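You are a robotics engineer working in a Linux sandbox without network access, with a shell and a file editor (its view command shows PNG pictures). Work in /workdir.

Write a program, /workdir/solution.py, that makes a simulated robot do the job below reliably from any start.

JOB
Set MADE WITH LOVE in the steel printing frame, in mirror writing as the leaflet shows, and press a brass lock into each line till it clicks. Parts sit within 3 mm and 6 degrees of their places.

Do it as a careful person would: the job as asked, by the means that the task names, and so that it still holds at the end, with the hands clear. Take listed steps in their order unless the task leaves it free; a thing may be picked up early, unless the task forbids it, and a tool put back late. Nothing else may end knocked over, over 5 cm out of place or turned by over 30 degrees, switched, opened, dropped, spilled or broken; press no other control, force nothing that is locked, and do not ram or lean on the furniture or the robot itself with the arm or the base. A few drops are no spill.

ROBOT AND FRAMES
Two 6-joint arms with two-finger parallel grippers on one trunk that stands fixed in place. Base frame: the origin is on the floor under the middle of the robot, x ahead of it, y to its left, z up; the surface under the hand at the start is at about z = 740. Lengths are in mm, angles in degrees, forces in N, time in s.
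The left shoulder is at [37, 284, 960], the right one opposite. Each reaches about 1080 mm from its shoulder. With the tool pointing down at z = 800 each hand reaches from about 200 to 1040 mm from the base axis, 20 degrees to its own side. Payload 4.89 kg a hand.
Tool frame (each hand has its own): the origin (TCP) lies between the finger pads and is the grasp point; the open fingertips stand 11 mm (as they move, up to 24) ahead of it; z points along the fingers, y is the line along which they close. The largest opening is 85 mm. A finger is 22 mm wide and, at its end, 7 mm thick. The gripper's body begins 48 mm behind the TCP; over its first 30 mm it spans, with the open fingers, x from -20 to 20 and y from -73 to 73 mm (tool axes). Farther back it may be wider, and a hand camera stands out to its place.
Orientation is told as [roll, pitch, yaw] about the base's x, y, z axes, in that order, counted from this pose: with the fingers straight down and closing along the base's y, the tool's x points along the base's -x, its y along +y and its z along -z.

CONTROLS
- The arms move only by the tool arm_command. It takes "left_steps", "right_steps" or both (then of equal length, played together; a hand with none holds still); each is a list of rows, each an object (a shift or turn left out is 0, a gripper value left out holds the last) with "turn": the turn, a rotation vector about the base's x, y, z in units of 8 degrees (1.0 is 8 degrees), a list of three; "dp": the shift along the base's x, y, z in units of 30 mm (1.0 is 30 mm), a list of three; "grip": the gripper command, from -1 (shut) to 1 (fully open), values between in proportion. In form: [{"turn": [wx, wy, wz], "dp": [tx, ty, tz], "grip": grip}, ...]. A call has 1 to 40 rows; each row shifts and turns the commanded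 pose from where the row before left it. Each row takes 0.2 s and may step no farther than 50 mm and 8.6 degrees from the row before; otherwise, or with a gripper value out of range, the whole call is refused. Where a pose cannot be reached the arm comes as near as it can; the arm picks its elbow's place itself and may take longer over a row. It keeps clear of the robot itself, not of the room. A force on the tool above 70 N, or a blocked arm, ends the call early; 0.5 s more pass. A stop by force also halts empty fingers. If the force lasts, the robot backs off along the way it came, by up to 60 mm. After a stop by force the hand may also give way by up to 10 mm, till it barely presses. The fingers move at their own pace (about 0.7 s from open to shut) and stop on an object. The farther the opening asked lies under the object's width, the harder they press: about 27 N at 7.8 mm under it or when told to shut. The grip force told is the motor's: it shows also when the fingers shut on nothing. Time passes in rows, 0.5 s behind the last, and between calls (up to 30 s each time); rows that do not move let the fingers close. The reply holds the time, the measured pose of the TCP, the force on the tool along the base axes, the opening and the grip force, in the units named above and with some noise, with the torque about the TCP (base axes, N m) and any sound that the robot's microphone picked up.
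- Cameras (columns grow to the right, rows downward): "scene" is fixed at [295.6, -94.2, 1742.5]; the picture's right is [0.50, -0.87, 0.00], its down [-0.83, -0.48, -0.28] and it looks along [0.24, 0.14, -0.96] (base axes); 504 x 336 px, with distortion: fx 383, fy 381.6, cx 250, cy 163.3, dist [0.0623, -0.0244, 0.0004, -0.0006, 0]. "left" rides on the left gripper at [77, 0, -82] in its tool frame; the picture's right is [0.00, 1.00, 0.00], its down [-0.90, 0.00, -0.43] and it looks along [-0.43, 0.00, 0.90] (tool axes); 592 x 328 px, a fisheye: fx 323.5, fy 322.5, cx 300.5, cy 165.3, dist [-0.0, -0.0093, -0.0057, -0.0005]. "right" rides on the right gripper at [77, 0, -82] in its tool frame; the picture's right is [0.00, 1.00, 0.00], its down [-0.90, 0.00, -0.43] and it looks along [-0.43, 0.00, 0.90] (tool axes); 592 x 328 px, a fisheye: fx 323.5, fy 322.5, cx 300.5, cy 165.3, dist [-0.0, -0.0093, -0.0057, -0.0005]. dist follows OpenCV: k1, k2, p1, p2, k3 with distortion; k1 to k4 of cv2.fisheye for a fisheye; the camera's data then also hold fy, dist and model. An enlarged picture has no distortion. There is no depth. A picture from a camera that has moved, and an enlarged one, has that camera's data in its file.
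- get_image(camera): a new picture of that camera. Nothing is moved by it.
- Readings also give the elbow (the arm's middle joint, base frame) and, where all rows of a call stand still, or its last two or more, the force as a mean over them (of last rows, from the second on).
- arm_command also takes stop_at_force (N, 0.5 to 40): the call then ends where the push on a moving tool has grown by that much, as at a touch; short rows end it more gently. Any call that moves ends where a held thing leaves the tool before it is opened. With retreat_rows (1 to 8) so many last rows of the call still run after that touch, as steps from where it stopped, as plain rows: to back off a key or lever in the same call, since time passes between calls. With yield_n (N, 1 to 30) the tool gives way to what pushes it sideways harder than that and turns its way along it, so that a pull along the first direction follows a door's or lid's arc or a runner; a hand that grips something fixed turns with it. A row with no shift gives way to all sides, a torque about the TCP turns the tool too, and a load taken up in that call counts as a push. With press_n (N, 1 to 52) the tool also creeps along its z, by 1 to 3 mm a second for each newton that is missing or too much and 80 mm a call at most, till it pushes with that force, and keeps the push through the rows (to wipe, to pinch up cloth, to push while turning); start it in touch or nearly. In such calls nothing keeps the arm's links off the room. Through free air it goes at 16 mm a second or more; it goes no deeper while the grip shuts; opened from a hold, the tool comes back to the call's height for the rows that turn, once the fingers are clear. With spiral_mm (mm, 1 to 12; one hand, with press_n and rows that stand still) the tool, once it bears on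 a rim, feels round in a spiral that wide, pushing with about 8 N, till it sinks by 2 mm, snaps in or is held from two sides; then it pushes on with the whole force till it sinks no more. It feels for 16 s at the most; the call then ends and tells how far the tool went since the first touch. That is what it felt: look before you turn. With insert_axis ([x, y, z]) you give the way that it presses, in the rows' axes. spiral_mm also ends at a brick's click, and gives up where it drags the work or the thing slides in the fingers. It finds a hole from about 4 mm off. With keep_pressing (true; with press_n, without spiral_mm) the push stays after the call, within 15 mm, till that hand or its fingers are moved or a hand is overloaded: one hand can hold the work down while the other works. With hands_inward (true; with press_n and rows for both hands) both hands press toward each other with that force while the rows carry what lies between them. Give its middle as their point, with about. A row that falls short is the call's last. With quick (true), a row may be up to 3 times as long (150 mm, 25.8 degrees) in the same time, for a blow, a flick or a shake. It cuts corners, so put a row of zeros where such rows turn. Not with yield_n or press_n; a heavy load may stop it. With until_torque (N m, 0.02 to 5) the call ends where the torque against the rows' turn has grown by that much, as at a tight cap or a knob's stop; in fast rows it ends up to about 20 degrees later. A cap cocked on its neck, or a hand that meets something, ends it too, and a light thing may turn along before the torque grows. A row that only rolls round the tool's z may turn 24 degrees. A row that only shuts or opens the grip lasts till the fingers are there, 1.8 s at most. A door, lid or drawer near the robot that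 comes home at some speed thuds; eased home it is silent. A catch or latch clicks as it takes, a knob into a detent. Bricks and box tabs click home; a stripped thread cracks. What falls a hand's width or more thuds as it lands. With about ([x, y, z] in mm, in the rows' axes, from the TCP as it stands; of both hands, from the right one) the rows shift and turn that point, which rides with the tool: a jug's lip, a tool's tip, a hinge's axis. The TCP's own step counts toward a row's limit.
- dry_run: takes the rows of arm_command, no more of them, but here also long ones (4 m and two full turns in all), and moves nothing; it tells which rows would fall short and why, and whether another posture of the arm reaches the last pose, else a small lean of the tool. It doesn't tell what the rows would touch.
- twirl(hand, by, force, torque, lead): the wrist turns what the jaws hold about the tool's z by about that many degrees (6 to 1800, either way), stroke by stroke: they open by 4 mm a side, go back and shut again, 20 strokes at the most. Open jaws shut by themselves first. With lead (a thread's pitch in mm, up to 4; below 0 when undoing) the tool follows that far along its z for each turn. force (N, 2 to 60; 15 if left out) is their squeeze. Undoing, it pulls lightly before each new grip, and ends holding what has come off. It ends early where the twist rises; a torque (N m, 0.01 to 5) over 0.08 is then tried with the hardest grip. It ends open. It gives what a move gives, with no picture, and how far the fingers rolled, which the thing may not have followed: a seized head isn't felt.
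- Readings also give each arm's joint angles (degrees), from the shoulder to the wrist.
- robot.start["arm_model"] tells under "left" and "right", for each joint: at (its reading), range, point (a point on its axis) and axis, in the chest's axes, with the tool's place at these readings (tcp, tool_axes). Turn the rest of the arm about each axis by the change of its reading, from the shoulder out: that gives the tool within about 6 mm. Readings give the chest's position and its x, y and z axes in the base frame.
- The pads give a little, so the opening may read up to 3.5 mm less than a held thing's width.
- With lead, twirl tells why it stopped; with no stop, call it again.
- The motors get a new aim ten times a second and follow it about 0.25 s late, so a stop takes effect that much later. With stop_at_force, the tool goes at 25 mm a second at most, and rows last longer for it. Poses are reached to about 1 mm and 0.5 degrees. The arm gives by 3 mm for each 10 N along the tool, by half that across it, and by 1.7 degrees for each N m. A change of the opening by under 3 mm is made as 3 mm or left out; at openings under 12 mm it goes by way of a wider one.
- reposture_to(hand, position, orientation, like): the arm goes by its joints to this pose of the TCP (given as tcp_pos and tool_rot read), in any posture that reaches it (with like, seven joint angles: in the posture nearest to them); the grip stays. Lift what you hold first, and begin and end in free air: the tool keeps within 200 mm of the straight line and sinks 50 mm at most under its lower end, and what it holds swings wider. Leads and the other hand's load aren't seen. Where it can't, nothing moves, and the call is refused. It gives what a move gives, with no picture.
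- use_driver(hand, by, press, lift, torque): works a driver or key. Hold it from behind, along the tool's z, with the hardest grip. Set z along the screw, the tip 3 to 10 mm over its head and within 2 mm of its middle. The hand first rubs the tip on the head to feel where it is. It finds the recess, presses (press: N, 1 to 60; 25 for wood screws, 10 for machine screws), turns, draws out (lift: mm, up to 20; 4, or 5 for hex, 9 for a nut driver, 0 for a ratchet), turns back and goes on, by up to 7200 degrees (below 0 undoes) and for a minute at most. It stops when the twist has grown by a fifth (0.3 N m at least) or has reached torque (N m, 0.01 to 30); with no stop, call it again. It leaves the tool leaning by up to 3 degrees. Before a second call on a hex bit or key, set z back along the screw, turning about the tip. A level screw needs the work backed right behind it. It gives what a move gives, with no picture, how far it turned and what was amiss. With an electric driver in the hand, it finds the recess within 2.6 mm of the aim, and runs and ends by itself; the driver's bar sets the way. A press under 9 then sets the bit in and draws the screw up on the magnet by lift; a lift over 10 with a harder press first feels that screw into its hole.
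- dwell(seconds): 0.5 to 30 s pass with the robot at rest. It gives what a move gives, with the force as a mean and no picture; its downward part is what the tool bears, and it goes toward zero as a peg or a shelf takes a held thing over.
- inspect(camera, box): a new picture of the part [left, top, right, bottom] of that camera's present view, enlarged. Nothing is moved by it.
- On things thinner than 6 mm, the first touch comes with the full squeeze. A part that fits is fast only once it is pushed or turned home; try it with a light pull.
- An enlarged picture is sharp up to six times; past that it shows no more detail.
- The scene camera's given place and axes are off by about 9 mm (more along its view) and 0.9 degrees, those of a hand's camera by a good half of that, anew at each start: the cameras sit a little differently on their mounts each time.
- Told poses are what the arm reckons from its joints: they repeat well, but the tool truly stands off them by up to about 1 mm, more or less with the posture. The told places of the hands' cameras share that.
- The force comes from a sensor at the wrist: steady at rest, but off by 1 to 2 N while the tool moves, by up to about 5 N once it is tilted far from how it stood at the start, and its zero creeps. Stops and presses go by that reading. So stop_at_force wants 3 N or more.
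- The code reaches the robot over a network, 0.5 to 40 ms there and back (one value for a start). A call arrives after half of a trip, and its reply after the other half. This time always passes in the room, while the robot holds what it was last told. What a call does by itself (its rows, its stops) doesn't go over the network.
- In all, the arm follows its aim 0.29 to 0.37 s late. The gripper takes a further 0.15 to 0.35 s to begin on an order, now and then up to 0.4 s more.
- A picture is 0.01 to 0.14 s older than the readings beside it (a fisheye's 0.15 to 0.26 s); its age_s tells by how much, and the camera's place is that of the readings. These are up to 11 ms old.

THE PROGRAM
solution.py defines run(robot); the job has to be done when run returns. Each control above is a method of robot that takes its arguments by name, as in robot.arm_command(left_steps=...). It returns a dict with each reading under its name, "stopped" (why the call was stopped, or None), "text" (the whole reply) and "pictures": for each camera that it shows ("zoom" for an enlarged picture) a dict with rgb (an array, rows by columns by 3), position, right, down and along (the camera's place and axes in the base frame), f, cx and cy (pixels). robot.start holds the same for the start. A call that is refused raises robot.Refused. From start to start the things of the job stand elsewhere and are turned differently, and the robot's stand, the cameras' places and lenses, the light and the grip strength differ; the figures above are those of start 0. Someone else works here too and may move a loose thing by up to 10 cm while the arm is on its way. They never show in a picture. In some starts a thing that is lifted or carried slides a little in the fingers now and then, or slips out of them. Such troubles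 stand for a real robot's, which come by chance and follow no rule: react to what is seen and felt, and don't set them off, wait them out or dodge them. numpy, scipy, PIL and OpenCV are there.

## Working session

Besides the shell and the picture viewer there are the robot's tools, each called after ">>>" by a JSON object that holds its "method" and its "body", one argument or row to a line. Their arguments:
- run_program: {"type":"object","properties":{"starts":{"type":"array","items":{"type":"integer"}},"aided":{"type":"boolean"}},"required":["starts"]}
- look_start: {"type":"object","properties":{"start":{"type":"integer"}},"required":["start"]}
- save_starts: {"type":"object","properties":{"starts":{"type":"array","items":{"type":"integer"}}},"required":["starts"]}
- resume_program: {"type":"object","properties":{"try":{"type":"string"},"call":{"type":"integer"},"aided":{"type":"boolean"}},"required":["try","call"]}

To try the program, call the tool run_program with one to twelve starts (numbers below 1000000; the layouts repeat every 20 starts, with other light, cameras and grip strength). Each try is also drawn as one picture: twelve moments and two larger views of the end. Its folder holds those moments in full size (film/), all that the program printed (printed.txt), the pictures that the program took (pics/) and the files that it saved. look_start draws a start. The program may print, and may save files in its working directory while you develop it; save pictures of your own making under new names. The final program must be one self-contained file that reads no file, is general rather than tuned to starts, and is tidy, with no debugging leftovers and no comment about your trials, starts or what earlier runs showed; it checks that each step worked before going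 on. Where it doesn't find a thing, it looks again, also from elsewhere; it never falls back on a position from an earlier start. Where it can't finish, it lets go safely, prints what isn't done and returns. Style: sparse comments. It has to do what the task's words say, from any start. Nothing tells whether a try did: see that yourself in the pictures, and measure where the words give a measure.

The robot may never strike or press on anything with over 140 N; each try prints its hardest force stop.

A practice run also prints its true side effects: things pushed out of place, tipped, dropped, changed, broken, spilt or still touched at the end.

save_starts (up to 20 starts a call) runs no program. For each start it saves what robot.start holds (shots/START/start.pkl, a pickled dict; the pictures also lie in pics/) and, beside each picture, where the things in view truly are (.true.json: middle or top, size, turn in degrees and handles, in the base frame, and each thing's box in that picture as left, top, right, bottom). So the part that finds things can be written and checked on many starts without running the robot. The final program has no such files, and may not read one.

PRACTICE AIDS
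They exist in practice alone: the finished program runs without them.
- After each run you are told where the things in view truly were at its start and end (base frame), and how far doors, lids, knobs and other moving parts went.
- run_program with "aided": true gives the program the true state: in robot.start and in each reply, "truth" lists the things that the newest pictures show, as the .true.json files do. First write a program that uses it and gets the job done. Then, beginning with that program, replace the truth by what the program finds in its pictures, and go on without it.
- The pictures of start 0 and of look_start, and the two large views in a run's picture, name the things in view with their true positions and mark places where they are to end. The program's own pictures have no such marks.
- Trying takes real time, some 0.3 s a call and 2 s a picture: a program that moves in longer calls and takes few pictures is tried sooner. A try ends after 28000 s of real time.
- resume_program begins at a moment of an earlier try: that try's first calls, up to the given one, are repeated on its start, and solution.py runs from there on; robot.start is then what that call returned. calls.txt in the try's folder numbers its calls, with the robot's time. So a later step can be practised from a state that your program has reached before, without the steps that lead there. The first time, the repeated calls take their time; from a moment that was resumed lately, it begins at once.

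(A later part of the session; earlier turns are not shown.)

```bash
cd /workdir; ls runs/009_start41; cut -c1-230 runs/009_start41/log.txt | grep -v "^\[[0-9]*\] grip" | head -230
```

```text
calls.txt
film
film.png
log.pkl
log.txt
pics
printed.txt
solution.py
[23] sight  right [582.   -4.8 755. ] -> ([584.3 -18.2 754.7] y111.5 L0.0)  
[35] calibrate  right -> None ([590.2 -17.6 755. ] y110.8 L0.0)[ 1.1  4.9 -0.6] 
[48] calibrate  left -> None ([590.3 -17.6 754.7] y110.9 L0.0)[-2.7  0.9 -2.1] 
[50] examine  [686.  56. 758.] -> <E [684.8  57.  758.3] y117.6 T1 c113 s0.95 n1>  
[52] examine  [682. 172. 758.] -> <W [682.  172.6 758.2] y153.9 T0 c168 s0.86 n1>  
[56] examine  [730. 240. 758.] -> <lock [729.8 240.3 757.4] y-113.5 T1 c41 s0.95 n2>  
[58] examine  [770. 166. 758.] -> <H [769.2 167.4 757.6] y104.4 T1 c103 s0.90 n1>  
[60] examine  [686. 284. 758.] -> <T [684.5 283.6 761.3] y-91.0 T0 c86 s0.96 n1>  
[62] examine  [618. 248. 758.] -> <N [618.9 248.  756. ] y82.1 T1 c86 s0.91 n1>  
[64] examine  [608. 288. 758.] -> <O [607.4 289.9 758.3] y6.2 T1 c111 s0.87 n1>  
[66] examine  [550. 246. 758.] -> <D [549.  246.8 757.6] y-150.5 T0 c104 s0.95 n1>  
[68] examine  [596. 170. 758.] -> <A [595.8 170.3 760.3] y69.5 T0 c87 s0.92 n1>  
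[71] examine  [ 608. -214.  758.] -> <E [ 608.5 -212.8  759.5] y-46.1 T0 c112 s0.96 n1>  
[73] examine  [ 556. -212.  758.] -> <L [ 555.3 -210.9  759.5] y153.9 T2 c91 s0.89 n1>  
[77] examine  [ 504. -222.  758.] -> <I [ 502.6 -221.9  758. ] y72.6 T1 c88 s0.88 n2>  
[79] examine  [ 600. -344.  758.] -> <M [ 597.9 -343.   759.8] y-34.6 T2 c131 s0.90 n1>  
[81] examine  [ 618. -388.  758.] -> <F [ 617.8 -387.8  760.5] y-85.6 T0 c90 s0.94 n1>  
[83] examine  [ 544. -436.  758.] -> <V [ 544.  -434.7  761. ] y79.3 T1 c113 s0.91 n1>  
[87] examine  [ 634. -276.  758.] -> <lock [ 634.8 -275.9  757.5] y172.5 T0 c27 s0.96 n2>  
[91] examine  [ 800. -250.  758.] -> <lock [ 801.8 -248.7  751.5] y95.1 T90 c44 s0.84 n2>  
[91] survey  -> None EWlHTNODAELIMFVll (array([902.7, -30.6, 835.9]), array([236.6, 163.2,  30. ])) 7.8s
[91] plan_setting  right <M [ 597.9 -343.   759.8] y-34.6 T2 c131 s0.90 n1> <M [-16.   41.8   1. ] y0.0 T0 cinf s0.00 n0> -> G([ 0.   0.  25.3] z[ 0.  0. -1.] w24 o39 c20)  
[94]    fit M [ 0.   0.6 -1.3] [1.3 0.4 0.1] s0.91 c120
[96] feel right ([ 598.5 -342.9  783.2] y145.5 L0.0) 6 4 -> False | [ 598.4 -342.9  782.8] F[0.0, -0.3, 0.0] w39.0 g0.0   
[98] feel right ([ 598.5 -342.9  794.9] y145.4 L0.4) 12 4 -> False | [ 598.6 -342.9  794.6] F[-0.2, -0.4, -0.9] w24.0 g28.6   
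[99] pick  right <M [ 598.5 -342.9  757.9] y-34.5 T0 c111 s0.88 n2> G([ 0.   0.  25.3] z[ 0.  0. -1.] w24 o39 c20) -> None  
[101] sight  right [587.6 -10.7 755. ] -249.09257007285555 -> ([590.2 -17.8 754.7] y110.8 L0.0)  
[103]    fit M [ 0.2 -0.2  0. ] [0.  0.1 0. ] s0.78 c556
[103]    fit M [ 0.2 -0.2  0.2] [-0.  11.6  0. ] s0.78 c556
[103]    fit M [ 0.2 -0.2  0. ] [0.  0.1 0. ] s0.78 c556
[103]    fit M [ 0.4 -0.2 -0.1] [  0.  -11.4   0. ] s0.78 c554
[103]    fit M [ 1.4 -0.2  0.6] [-0.   0.2  0. ] s0.42 c715
[103]    fit M [ 1.6 -0.2  2.4] [-0.   1.3  0. ] s0.65 c522
[103]    fit M [ 1.6 -0.1  1.9] [-0.  -9.8  0. ] s0.68 c515
[103]    fit M [-3.  -0.2  2. ] [ 0. 12. -0.] s0.75 c549
[103]    fit M [-3.4 -0.2  1.3] [ 0.   0.4 -0. ] s0.76 c543
[103]    fit M [-3.3 -0.2  0.5] [ 0.   3.8 -0. ] s0.48 c724
[103]    fit M [ 2.8 -0.2 -0.7] [ 0.  -9.3  0. ] s0.43 c841
[103]    fit M [ 4.7 -0.2 -0.5] [-0.  -9.2  0. ] s0.46 c663
[103]    fit M [ 4.6 -0.2 -1.5] [ 0.  -2.4 -0. ] s0.56 c577
[103] measure_load  right -> None [-0.3 -0.2 24.8] [0. 0. 0.] 
[105] feel right ([558.3 -52.2 793.5] y-69.2 L0.0) 5 5 -> False | [558.5 -52.3 793.4] F[-0.1, -0.3, -0.5] w24.0 g28.9   
[106] feel right ([558.3 -52.2 774.5] y-69.2 L0.0) 5 1.8 -> True | [558.5 -52.3 781.1] F[-0.4, 0.5, 0.0] w24.0 g28.5  stopped in row 11 (right hand): the force on the tool changed by as mu 
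[107] feel right ([555.7 -45.  781.1] y-69.3 L0.3) 4 0.8 -> True | [556.3 -48.  781.2] F[0.5, -0.9, -0.2] w24.0 g28.1  stopped in row 10 (right hand): the force on the tool changed by as mu 
[109] set_in  right <M [-16.   41.8   1. ] y0.0 T0 cinf s0.00 n0> -> None  
[110]    fit M [0.3 0.2 0. ] [ 0.   0.  -0.1] s0.81 c251
[110] inspect_slot  right <M [-16.   41.8   1. ] y0.0 T0 cinf s0.00 n0> -> True  
[110] fill  <M [-16.   41.8   1. ] y0.0 T0 cinf s0.00 n0> -> None  
[110] plan_setting  left <A [595.8 170.3 760.3] y69.5 T0 c87 s0.92 n1> <A [-40.   41.8   1. ] y0.0 T0 cinf s0.00 n0> -> G([-2.   0.  25.3] z[ 0.  0. -1.] w24 o39 c20)  
[114]    fit A [ 0.8 -0.9 -1.8] [-0.2 -0.7 -0. ] s0.85 c125
[116] feel left ([595.9 168.4 783.3] y69.1 L0.0) 6 4 -> False | [595.7 168.2 783.1] F[-0.4, 0.2, 0.1] w39.7 g0.1   
[118] feel left ([595.6 168.2 795.1] y69.0 L0.2) 12 4 -> False | [596.7 168.2 795. ] F[0.0, 0.3, -0.6] w24.0 g28.5   
[119] pick  left <A [596.6 170.2 758. ] y69.1 T0 c97 s0.86 n2> G([-2.   0.  25.3] z[ 0.  0. -1.] w24 o39 c20) -> None  
[121] sight  left [587.5 -10.9 755. ] -69.21205552612778 -> ([590.2 -17.6 754.4] y110.9 L0.0)  
[123]    fit A [0.8 0.4 0.9] [ 0.  -1.2  0. ] s0.88 c84
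[123] measure_load  left -> None [ 3.  -0.4 24.2] [  0.   0. 180.] 
[125] feel left ([568.4 -76.7 792.6] y110.9 L0.0) 5 5 -> False | [568.6 -76.4 792.4] F[0.1, 1.1, -0.7] w24.0 g29.0   
[126] feel left ([568.3 -76.5 773.6] y110.9 L0.0) 5 1.8 -> True | [568.3 -76.7 781. ] F[-0.6, 0.1, 0.6] w24.0 g28.7  stopped in row 9 (left hand): the force on the tool changed by as much 
[127] feel left ([565.7 -69.8 781. ] y111.0 L0.2) 4 0.8 -> True | [566.6 -72.1 781.4] F[-0.9, -0.5, -0.1] w24.0 g29.2  stopped in row 10 (left hand): the force on the tool changed by as muc 
[129] set_in  left <A [-40.   41.8   1. ] y0.0 T0 cinf s0.00 n0> -> None  
[130]    fit A [-0.8 -0.2  0. ] [-0.   0.   0.1] s0.73 c401
[130] inspect_slot  left <A [-40.   41.8   1. ] y0.0 T0 cinf s0.00 n0> -> True  
[130] fill  <A [-40.   41.8   1. ] y0.0 T0 cinf s0.00 n0> -> None  
[130] plan_setting  left <D [549.  246.8 757.6] y-150.5 T0 c104 s0.95 n1> <D [-61.   41.8   1. ] y0.0 T0 cinf s0.00 n0> -> G([-3.   0.  25.3] z[ 0.  0. -1.] w24 o39 c20)  
[133]    fit D [ 0.2 -0.1  0.4] [-0.  -0.2 -0.1] s0.95 c139
[135] feel left ([551.4 248.3 783.3] y-150.6 L0.0) 6 4 -> False | [552.  248.1 783.5] F[-0.2, 0.6, 0.7] w38.7 g0.2   
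[137] feel left ([552.  248.1 795.5] y-150.6 L0.1) 12 4 -> False | [551.6 248.2 795.4] F[0.0, 0.9, -0.6] w24.0 g28.7   
[138] pick  left <D [548.8 246.8 758. ] y-150.6 T0 c123 s0.95 n2> G([-3.   0.  25.3] z[ 0.  0. -1.] w24 o39 c20) -> None  
[140] sight  left [587.5 -10.7 754.7] -69.09918000482145 -> ([590.4 -17.3 754.4] y110.9 L0.0)  
[142]    fit D [-0.1  0.2  0.3] [-0.  -0.7 -0. ] s0.86 c89
[142] measure_load  left -> None [ 3.3 -0.2 25.2] [  0.   0. 180.] 
[144] feel left ([576.  -96.4 793.6] y110.9 L0.0) 5 5 -> False | [575.8 -96.1 793.7] F[-0.5, 0.4, 0.0] w24.0 g29.2   
[145] feel left ([575.9 -96.1 774.6] y110.9 L0.0) 5 1.8 -> True | [575.9 -96.1 781.2] F[0.6, -0.6, 1.5] w24.0 g29.1  stopped in row 11 (left hand): the force on the tool changed by as muc 
[146] feel left ([573.4 -89.4 781.2] y111.0 L0.5) 4 0.8 -> True | [574.1 -92.4 781.7] F[1.1, -1.3, -0.1] w24.0 g29.1  stopped in row 10 (left hand): the force on the tool changed by as muc 
[148] set_in  left <D [-61.   41.8   1. ] y0.0 T0 cinf s0.00 n0> -> None  
[149]    fit D [-1.   0.3  0. ] [ 0.  -0.   0.2] s0.77 c374
[149] inspect_slot  left <D [-61.   41.8   1. ] y0.0 T0 cinf s0.00 n0> -> True  
[149] fill  <D [-61.   41.8   1. ] y0.0 T0 cinf s0.00 n0> -> None  
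[149] plan_setting  right <E [ 608.5 -212.8  759.5] y-46.1 T0 c112 s0.96 n1> <E [-80.   41.8   1. ] y0.0 T0 cinf s0.00 n0> -> G([-4.   0.  25.3] z[ 0.  0. -1.] w24 o39 c20)  
[153]    fit E [-0.4  0.1 -0.6] [0.2 0.6 0.3] s0.88 c84
[155] feel right ([ 605.8 -209.9  783.9] y134.1 L0.0) 6 4 -> False | [ 606.5 -209.5  784.2] F[-0.3, 0.6, -0.4] w38.7 g0.1   
[157] feel right ([ 606.5 -209.5  796.2] y134.0 L0.2) 12 4 -> False | [ 606.3 -209.5  796.1] F[-0.5, 0.7, -1.0] w24.0 g28.5   
[158] pick  right <E [ 608.6 -212.8  758.6] y-45.9 T0 c103 s0.87 n2> G([-4.   0.  25.3] z[ 0.  0. -1.] w24 o39 c20) -> None  
[160] sight  right [587.8 -10.4 754.7] -249.12434625418277 -> ([590.5 -17.4 754.7] y110.7 L0.0)  
[162]    fit E [-0.1 -0.2  0.2] [ 0.   1.1 -0. ] s0.79 c542
[162]    fit E [-0.1 -0.2  0.5] [ 0.  12.2 -0. ] s0.76 c547
[162]    fit E [-0.1 -0.2  0.2] [ 0.   1.1 -0. ] s0.79 c542
[162]    fit E [ 0.4 -0.2 -0.4] [ 0.  -7.9  0. ] s0.66 c558
[162]    fit E [-1.5 -0.2  1.2] [ 0.  10.3 -0. ] s0.36 c586
[162]    fit E [-0.8 -0.   0.4] [ 0.  14.7 -0. ] s0.42 c510
[162]    fit E [-0.6  0.  -0.2] [ 0.   4.2 -0. ] s0.47 c498
[162]    fit E [-1.9 -0.1  1.2] [ 0.   8.6 -0. ] s0.61 c561
[162]    fit E [-3.6 -0.2  1.4] [ 0.   1.4 -0. ] s0.79 c538
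[162]    fit E [-2.4 -0.2 -0.6] [ 0.   0.1 -0. ] s0.56 c570
[162]    fit E [ 0.1  0.  -1.4] [ 0.   0.4 -0. ] s0.29 c634
[162]    fit E [ 0.8 -0.1  0.5] [ 0.   0.9 -0. ] s0.39 c591
[162]    fit E [ 2.  -0.1 -0.1] [ 0.  3. -0.] s0.51 c521
[162] measure_load  right -> None [-3.8 -0.2 25.4] [0. 0. 0.] 
[164] feel right ([ 582.4 -114.8  794.1] y-69.3 L0.0) 5 5 -> False | [ 582.4 -115.2  794.6] F[0.2, 0.8, 0.6] w24.0 g28.6   
[165] feel right ([ 582.5 -115.1  775.1] y-69.3 L0.0) 5 1.8 -> True | [ 582.2 -115.2  782.1] F[-0.3, 0.1, 0.4] w24.0 g28.5  stopped in row 9 (right hand): the force on the tool changed by as muc 
[166] feel right ([ 579.5 -107.9  782.1] y-69.3 L0.1) 4 0.8 -> True | [ 580.8 -110.9  782.1] F[0.8, -2.0, -0.1] w24.0 g28.4  stopped in row 9 (right hand): the force on the tool changed by as muc 
[168] set_in  right <E [-80.   41.8   1. ] y0.0 T0 cinf s0.00 n0> -> None  
[169]    fit E [0.2 0.4 0. ] [-0.  0.  0.] s0.86 c235
[169] inspect_slot  right <E [-80.   41.8   1. ] y0.0 T0 cinf s0.00 n0> -> True  
[169] fill  <E [-80.   41.8   1. ] y0.0 T0 cinf s0.00 n0> -> None  
[169] plan_setting  left <W [682.  172.6 758.2] y153.9 T0 c168 s0.86 n1> <W [-18.   0.   1.] y0.0 T0 cinf s0.00 n0> -> G([ 0.   0.  25.3] z[ 0.  0. -1.] w24 o39 c20)  
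[173]    fit W [-0.4  0.5  0.2] [-0.1 -0.1 -0. ] s0.05 c1357
[173] pick  left <W [682.  172.6 758.2] y153.9 T0 c168 s0.86 n1> G([ 0.   0.  25.3] z[ 0.  0. -1.] w24 o39 c20) TROUBLE the W is not where it was seen
[173] fill  <W [-18.   0.   1.] y0.0 T0 cinf s0.00 n0> TROUBLE the W is not where it was seen
[174] let_go  -> None  
[195] sight  right [587.9 -10.5 755. ] -> ([590.4 -17.5 754.7] y110.7 L0.0)  
[198] examine  [612. 190. 758.] -> <W [609.9 191.8 757.9] y151.2 T1 c178 s0.87 n1>  
[198] survey  -> None ElHTNOLIFVllW (array([897.6, -45.4, 826.1]), array([233.1, 151.4,  30. ])) 1.8s
[198] plan_setting  left <W [609.9 191.8 757.9] y151.2 T1 c178 s0.87 n1> <W [-18.   0.   1.] y0.0 T0 cinf s0.00 n0> -> G([ 0.   0.  25.3] z[ 0.  0. -1.] w24 o39 c20)  
[201]    fit W [-0.1  0.4  0.3] [-0.3 -0.6 -0.1] s0.87 c181
[203] feel left ([609.5 191.7 784.3] y151.4 L0.0) 6 4 -> False | [609.8 192.  784.3] F[-0.5, 0.9, 0.4] w39.7 g0.1   
[205] feel left ([609.9 192.  796.3] y151.4 L0.3) 12 4 -> False | [609.6 191.9 796.3] F[0.0, 0.8, -0.2] w24.0 g28.9   
[206] pick  left <W [609.5 191.7 759. ] y151.4 T0 c193 s0.85 n2> G([ 0.   0.  25.3] z[ 0.  0. -1.] w24 o39 c20) -> None  
[208] sight  left [587.8 -10.5 755. ] -69.25846540728843 -> ([590.4 -17.3 754.4] y110.9 L0.0)  
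[210]    fit W [-0.7  0.2 -1. ] [-0.  -1.3 -0. ] s0.80 c211
[210] measure_load  left -> None [-0.5 -0.2 26.4] [  0.   0. 180.] 
[212] feel left ([598.4 -37.8 794.7] y110.9 L0.0) 5 5 -> False | [598.5 -38.5 793.9] F[-0.4, 0.8, 0.1] w24.0 g28.7   
[213] feel left ([598.7 -38.5 775.7] y110.9 L0.0) 5 1.8 -> True | [598.5 -38.7 782.6] F[0.3, -0.1, 0.3] w24.0 g28.8  stopped in row 10 (left hand): the force on the tool changed by as muc 
[214] feel left ([595.5 -30.8 782.6] y110.8 L0.1) 4 0.8 -> True | [596.3 -33.3 782.8] F[0.0, -0.3, 0.8] w24.0 g28.8  stopped in row 11 (left hand): the force on the tool changed by as muc 
[216] set_in  left <W [-18.   0.   1.] y0.0 T0 cinf s0.00 n0> -> None  
[217]    fit W [-0.6  0.1  0. ] [-0.   0.  -0.2] s0.73 c218
[217] inspect_slot  left <W [-18.   0.   1.] y0.0 T0 cinf s0.00 n0> -> True  
[217] fill  <W [-18.   0.   1.] y0.0 T0 cinf s0.00 n0> -> None  
[217] plan_setting  right <I [ 502.6 -221.9  758. ] y-107.4 T1 c88 s0.88 n2> <I [-39.   0.   1.] y0.0 T0 cinf s0.00 n0> -> G([-7.   0.  25.3] z[ 0.  0. -1.] w24 o39 c20)  
[221]    fit I [ 0.   0.2 -0.3] [ 0.1  0.2 -0.2] s0.92 c105
[223] feel right ([ 504.8 -215.2  783.2] y-107.4 L0.0) 6 4 -> False | [ 504.8 -215.2  782.3] F[-0.4, 0.2, 0.4] w39.7 g0.2   
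[225] feel right ([ 504.8 -215.2  794.2] y-107.5 L0.3) 12 4 -> False | [ 504.6 -215.2  794.6] F[-0.2, 0.3, -0.2] w24.0 g28.4   
[226] pick  right <I [ 502.7 -221.9  757.9] y-107.4 T0 c99 s0.86 n3> G([-7.   0.  25.3] z[ 0.  0. -1.] w24 o39 c20) -> None  
[228] sight  right [587.7 -10.4 754.7] -69.12754428321743 -> ([589.9 -17.5 754.7] y110.8 L0.0)  
[230]    fit I [0.  0.1 0.6] [-0.  -1.9 -0. ] s0.92 c50
[230] measure_load  right -> None [ 7.1 -0.1 23.7] [  0.   0. 180.] 
[232] feel right ([608.  -64.7 792.4] y110.8 L0.0) 5 5 -> False | [607.4 -65.1 792.7] F[-0.2, -0.1, 0.3] w24.0 g28.8   
[233] feel right ([608.  -64.9 773.4] y110.8 L0.0) 5 1.8 -> True | [608.1 -64.5 779.7] F[-0.1, 0.2, 1.2] w24.0 g29.1  stopped in row 10 (right hand): the force on the tool changed by as mu 
[234] feel right ([605.5 -57.6 779.7] y110.6 L0.3) 4 0.8 -> True | [606.7 -60.1 779.8] F[0.5, -1.5, 0.5] w24.0 g28.9  stopped in row 10 (right hand): the force on the tool changed by as mu 
[236] set_in  right <I [-39.   0.   1.] y0.0 T0 cinf s0.00 n0> -> None  
[237]    fit I [-0.4 -0.5  0. ] [-0.  -0.  -0.2] s0.75 c324
[237] inspect_slot  right <I [-39.   0.   1.] y0.0 T0 cinf s0.00 n0> -> True  
[237] fill  <I [-39.   0.   1.] y0.0 T0 cinf s0.00 n0> -> None  
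[237] plan_setting  left <T [684.5 283.6 761.3] y-91.0 T0 c86 s0.96 n1> <T [-55.   0.   1.] y0.0 T0 cinf s0.00 n0> -> G([-3.   0.  25.3] z[ 0.  0. -1.] w24 o39 c20)  
[241]    fit T [ 1.8  1.7 -1.2] [ 0.2 -0.2 -0.1] s0.89 c85
[241] pick  left <T [684.5 283.6 761.3] y-91.0 T0 c86 s0.96 n1> G([-3.   0.  25.3] z[ 0.  0. -1.] w24 o39 c20) TROUBLE the T is not where it was seen
[241] fill  <T [-55.   0.   1.] y0.0 T0 cinf s0.00 n0> TROUBLE the T is not where it was seen
[242] let_go  -> None  
[263] sight  right [587.3 -10.6 755. ] -> ([590.3 -17.1 754.7] y110.8 L0.0)  
[266] examine  [686. 284. 758.] -> <T [684.5 283.5 761.3] y-91.1 T0 c77 s0.95 n1>  
[266] survey  -> None ElHNOLFVllT (array([896.9, -31.2, 825.5]), array([236.8, 150.7,  30. ])) 2.0s
[266] plan_setting  left <T [684.5 283.5 761.3] y-91.1 T0 c77 s0.95 n1> <T [-55.   0.   1.] y0.0 T0 cinf s0.00 n0> -> G([-3.   0.  25.3] z[ 0.  0. -1.] w24 o39 c20)  
[269]    fit T [ 1.2  1.5 -1.4] [ 0.2 -0.1 -0.1] s0.89 c82
[271] feel left ([685.9 286.3 782.9] y-91.1 L0.0) 6 4 -> False | [685.6 286.2 782.9] F[0.6, 1.3, 0.7] w39.0 g0.1   
[273] feel left ([685.6 286.2 794.9] y-91.0 L0.1) 12 4 -> False | [685.6 286.2 794.4] F[-0.5, 1.1, 0.5] w24.0 g29.1   
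[274] pick  left <T [685.8 283.3 757.6] y-91.1 T0 c76 s0.83 n2> G([-3.   0.  25.3] z[ 0.  0. -1.] w24 o39 c20) -> None  
[276] sight  left [587.7 -10.2 755. ] -69.24579977046878 -> ([590.3 -17.3 754.4] y110.9 L0.0)  
[278]    fit T [0.8 0.3 1.4] [-0.  -1.5 -0. ] s0.94 c67
[278] measure_load  left -> None [ 3.6 -0.3 23.9] [  0.   0. 180.] 
[280] feel left ([613.  -76.2 792.3] y110.9 L0.0) 5 5 -> False | [613.2 -76.3 793.2] F[0.2, 0.3, 0.2] w24.0 g29.4   
[281] feel left ([613.1 -76.3 773.3] y110.9 L0.0) 5 1.8 -> True | [613.2 -76.5 780.7] F[0.1, 0.7, 0.9] w24.0 g29.2  stopped in row 9 (left hand): the force on the tool changed by as much 
[282] feel left ([610.4 -69.1 780.7] y110.8 L0.1) 4 0.8 -> True | [610.6 -71.3 781.6] F[0.7, -0.9, -0.3] w24.0 g29.4  stopped in row 12 (left hand): the force on the tool changed by as muc 
[284] set_in  left <T [-55.   0.   1.] y0.0 T0 cinf s0.00 n0> -> None  
[285]    fit T [-1.2  0.5  0. ] [-0.   0.  -0.2] s0.77 c308
[285] inspect_slot  left <T [-55.   0.   1.] y0.0 T0 cinf s0.00 n0> -> True  
[285] fill  <T [-55.   0.   1.] y0.0 T0 cinf s0.00 n0> -> None  
[285] plan_setting  left <H [769.2 167.4 757.6] y104.4 T1 c103 s0.90 n1> <H [-77.   0.   1.] y0.0 T0 cinf s0.00 n0> -> G([-1.   0.  25.3] z[ 0.  0. -1.] w24 o39 c20)  
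[288]    fit H [0.1 0.4 0.5] [-0.2 -0.1  0.3] s0.96 c90
[290] feel left ([769.2 166.5 783.4] y104.7 L0.0) 6 4 -> False | [768.9 166.5 783.4] F[-0.7, 1.2, 0.0] w38.7 g0.1   
[292] feel left ([768.9 166.5 795.4] y104.8 L0.3) 12 4 -> False | [768.8 166.2 795.5] F[0.1, 0.8, -0.9] w24.0 g29.0   
[293] pick  left <H [768.9 167.4 758.1] y104.7 T0 c100 s0.91 n2> G([-1.   0.  25.3] z[ 0.  0. -1.] w24 o39 c20) -> None  
[295] sight  left [587.7 -10.4 754.7] -69.1173322783593 -> ([590.4 -17.5 754.4] y110.8 L0.0)  
[297]    fit H [ 0.3  0.2 -0.1] [0.  0.1 0. ] s0.83 c112
[297] measure_load  left -> None [ 1.3 -0.2 25.3] [  0.   0. 180.] 
[299] feel left ([620.1 -94.9 793.7] y110.8 L0.0) 5 5 -> False | [620.4 -95.2 793.7] F[0.0, 1.1, 0.0] w24.0 g28.7   
[300] feel left ([620.3 -95.3 774.7] y110.8 L0.0) 5 1.8 -> True | [620.6 -95.3 781.8] F[0.3, 0.3, 1.2] w24.0 g28.8  stopped in row 11 (left hand): the force on the tool changed by as muc 
[301] feel left ([617.7 -87.7 781.8] y110.4 L0.2) 4 0.8 -> True | [618.1 -89.9 782. ] F[1.4, -1.1, 0.0] w24.0 g28.4  stopped in row 11 (left hand): the force on the tool changed by as muc 
[303] set_in  left <H [-77.   0.   1.] y0.0 T0 cinf s0.00 n0> -> None  
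[304]    fit H [-0.7  0.2  0. ] [-0.   0.  -0.2] s0.75 c388
[304] inspect_slot  left <H [-77.   0.   1.] y0.0 T0 cinf s0.00 n0> -> True  
[304] fill  <H [-77.   0.   1.] y0.0 T0 cinf s0.00 n0> -> None  
[304] plan_setting  right <L [ 555.3 -210.9  759.5] y153.9 T2 c91 s0.89 n1> <L [-11.5 -41.8   1. ] y0.0 T0 cinf s0.00 n0> -> G([-4.5  0.  25.3] z[ 0.  0. -1.] w24 o39 c20)  
[308]    fit L [-0.1 -0.2 -0.9] [-1.1 -0.2  0. ] s0.90 c84
[310] feel right ([ 559.6 -212.9  783.7] y153.9 L0.0) 6 4 -> False | [ 560.3 -212.7  783.6] F[0.4, 0.5, -0.4] w38.7 g0.1   
[312] feel right ([ 560.2 -212.7  795.6] y154.3 L0.3) 12 4 -> False | [ 559.7 -212.8  794.9] F[0.3, -0.3, -0.6] w24.0 g28.5   
[313] pick  right <L [ 555.6 -210.9  758.4] y153.9 T0 c86 s0.88 n2> G([-4.5  0.  25.3] z[ 0.  0. -1.] w24 o39 c20) -> None  
[315] sight  right [587.8 -10.6 754.7] -69.18149940294128 -> ([590.  -17.2 754.7] y110.8 L0.0)  
[317]    fit L [0.4 0.1 0.8] [ 0.  -1.2  0. ] s0.86 c62
[317] measure_load  right -> None [ 5.3 -0.1 24.5] [  0.   0. 180.] 
[319] feel right ([636.7 -22.3 793.2] y110.8 L0.0) 5 5 -> False | [636.5 -22.7 792.4] F[0.2, 0.3, -0.2] w24.0 g29.6   
[320] feel right ([636.8 -22.5 774.2] y110.8 L0.0) 5 1.8 -> True | [636.7 -22.4 781.4] F[0.7, 0.5, 0.7] w24.0 g28.5  stopped in row 9 (right hand): the force on the tool changed by as muc 
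[321] feel right ([634.  -15.4 781.4] y110.6 L0.1) 4 0.8 -> True | [634.8 -17.7 781.8] F[1.2, -0.9, -0.2] w24.0 g28.4  stopped in row 11 (right hand): the force on the tool changed by as mu 
[323] set_in  right <L [-11.5 -41.8   1. ] y0.0 T0 cinf s0.00 n0> -> None  
[324]    fit L [-0.6  0.1  0. ] [ 0.  -0.   0.1] s0.75 c143
[324] inspect_slot  right <L [-11.5 -41.8   1. ] y0.0 T0 cinf s0.00 n0> -> True  
[324] fill  <L [-11.5 -41.8   1. ] y0.0 T0 cinf s0.00 n0> -> None  
[324] plan_setting  left <O [607.4 289.9 758.3] y6.2 T1 c111 s0.87 n1> <O [-33.  -41.8   1. ] y0.0 T0 cinf s0.00 n0> -> None  
[324] plan_setting  right <O [607.4 289.9 758.3] y6.2 T1 c111 s0.87 n1> <O [-33.  -41.8   1. ] y0.0 T0 cinf s0.00 n0> -> None  
[324] plan_turning  left <O [607.4 289.9 758.3] y6.2 T1 c111 s0.87 n1> -> G([ 0.   0.  21.6] z[ 0. -0. -1.] w26.0 o41.0 c12) ([560.  260.  771.6] y170.0 L0.0)  
[328]    fit O [0.5 0.8 0.5] [ 1.2 -0.7 -0.2] s0.80 c190
[330] feel left ([607.8 289.9 779.2] y96.2 L0.0) 6 4 -> False | [607.6 289.8 779.1] F[-0.7, 0.4, 0.3] w40.6 g0.1   
[332] feel left ([607.6 289.7 790.3] y96.2 L0.0) 12 4 -> False | [607.7 289.4 790.8] F[-0.1, 0.4, -0.9] w26.2 g29.0   
[333] pick  left <O [607.8 289.9 757.6] y6.2 T0 c147 s0.80 n2> G([ 0.   0.  21.6] z[ 0. -0. -1.] w26.0 o41.0 c12) -> None  
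[335] feel left ([560.  260.  789.6] y170.0 L0.0) 5 10 -> False | [560.3 259.8 790.3] F[-0.2, 1.2, 0.1] w26.2 g29.1   
[336] feel left ([560.  260.  765.6] y170.0 L0.0) 5 2 -> True | [560.4 260.  778.3] F[0.4, 0.3, 1.6] w26.2 g28.8  stopped in row 9 (left hand): the force on the tool changed by as much 
[340] examine  [560.3 260.  757.6] -> <O [560.  259.4 758.9] y-101.0 T1 c134 s0.89 n1>  
[340] put_down  left ([560.  260.  771.6] y170.0 L0.0) -> None  
[340] fill  <O [-33.  -41.8   1. ] y0.0 T0 cinf s0.00 n0> -> None  
[340] plan_setting  left <O [560.  259.4 758.9] y-101.0 T1 c134 s0.89 n1> <O [-33.  -41.8   1. ] y0.0 T0 cinf s0.00 n0> -> G([ 0.   0.  25.3] z[ 0.  0. -1.] w24 o39 c20)  
[343]    fit O [ 0.2  0.7 -0.4] [0.7 0.1 0.9] s0.85 c152
[345] feel left ([560.6 259.4 783. ] y-100.3 L0.0) 6 4 -> False | [560.6 259.5 782.5] F[0.1, 1.2, 1.0] w38.4 g0.0   
[347] feel left ([560.6 259.4 794.5] y-100.0 L0.5) 12 4 -> False | [560.5 259.4 795.1] F[0.4, 0.1, -0.4] w24.0 g28.9   
[348] pick  left <O [560.6 259.4 757.7] y-100.3 T0 c141 s0.82 n2> G([ 0.   0.  25.3] z[ 0.  0. -1.] w24 o39 c20) -> None  
[350] sight  left [587.4 -10.3 755. ] -69.22526129804262 -> ([590.  -17.6 754.4] y110.9 L0.0)  
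[352]    fit O [0.4 0.2 0.5] [-0.  -2.3 -0. ] s0.84 c141
[352] measure_load  left -> None [ 0.5 -0.2 24.3] [  0.   0. 180.] 
[354] feel left ([642.8 -38.2 792.7] y110.9 L0.0) 5 5 -> False | [642.9 -38.1 792.6] F[0.3, 0.9, 0.4] w24.0 g28.3   
[355] feel left ([642.9 -38.2 773.7] y110.9 L0.0) 5 1.8 -> True | [643.  -38.3 780.5] F[-0.1, 0.6, 1.1] w24.0 g28.7  stopped in row 10 (left hand): the force on the tool changed by as muc 
[356] feel left ([640.2 -31.  780.5] y110.8 L0.3) 4 0.8 -> True | [641.1 -33.2 780.9] F[0.7, -0.3, -0.5] w24.0 g29.3  stopped in row 11 (left hand): the force on the tool changed by as muc 
[358] set_in  left <O [-33.  -41.8   1. ] y0.0 T0 cinf s0.00 n0> -> None  
[359]    fit O [-0.8 -0.2  0. ] [ 0.  0. -0.] s0.69 c287
[359] inspect_slot  left <O [-33.  -41.8   1. ] y0.0 T0 cinf s0.00 n0> -> True  
[359] fill  <O [-33.  -41.8   1. ] y0.0 T0 cinf s0.00 n0> -> None  
[359] plan_setting  right <V [ 544.  -434.7  761. ] y79.3 T1 c113 s0.91 n1> <V [-58.  -41.8   1. ] y0.0 T0 cinf s0.00 n0> -> G([-1.   0.  25.3] z[ 0.  0. -1.] w24 o39 c20)  
[363]    fit V [ 1.4 -1.1 -0.8] [-0.9 -0.1 -0.3] s0.86 c101
[365] feel right ([ 544.8 -435.6  783.6] y78.8 L0.0) 6 4 -> False | [ 545.  -435.5  784. ] F[0.6, 0.1, -0.1] w38.7 g0.1   
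[367] feel right ([ 545.  -435.5  796. ] y78.6 L0.2) 12 4 -> False | [ 545.  -435.4  795.5] F[0.7, -0.1, -0.3] w24.0 g28.6   
[368] pick  right <V [ 545.  -434.6  758.3] y78.8 T0 c103 s0.83 n2> G([-1.   0.  25.3] z[ 0.  0. -1.] w24 o39 c20) -> None  
[370] sight  right [587.3 -10.7 754.7] -69.07147879343314 -> ([590.  -17.4 754.7] y110.8 L0.0)  
[372]    fit V [0.9 0.  1.2] [ 0.  -1.5 -0. ] s0.85 c86
```

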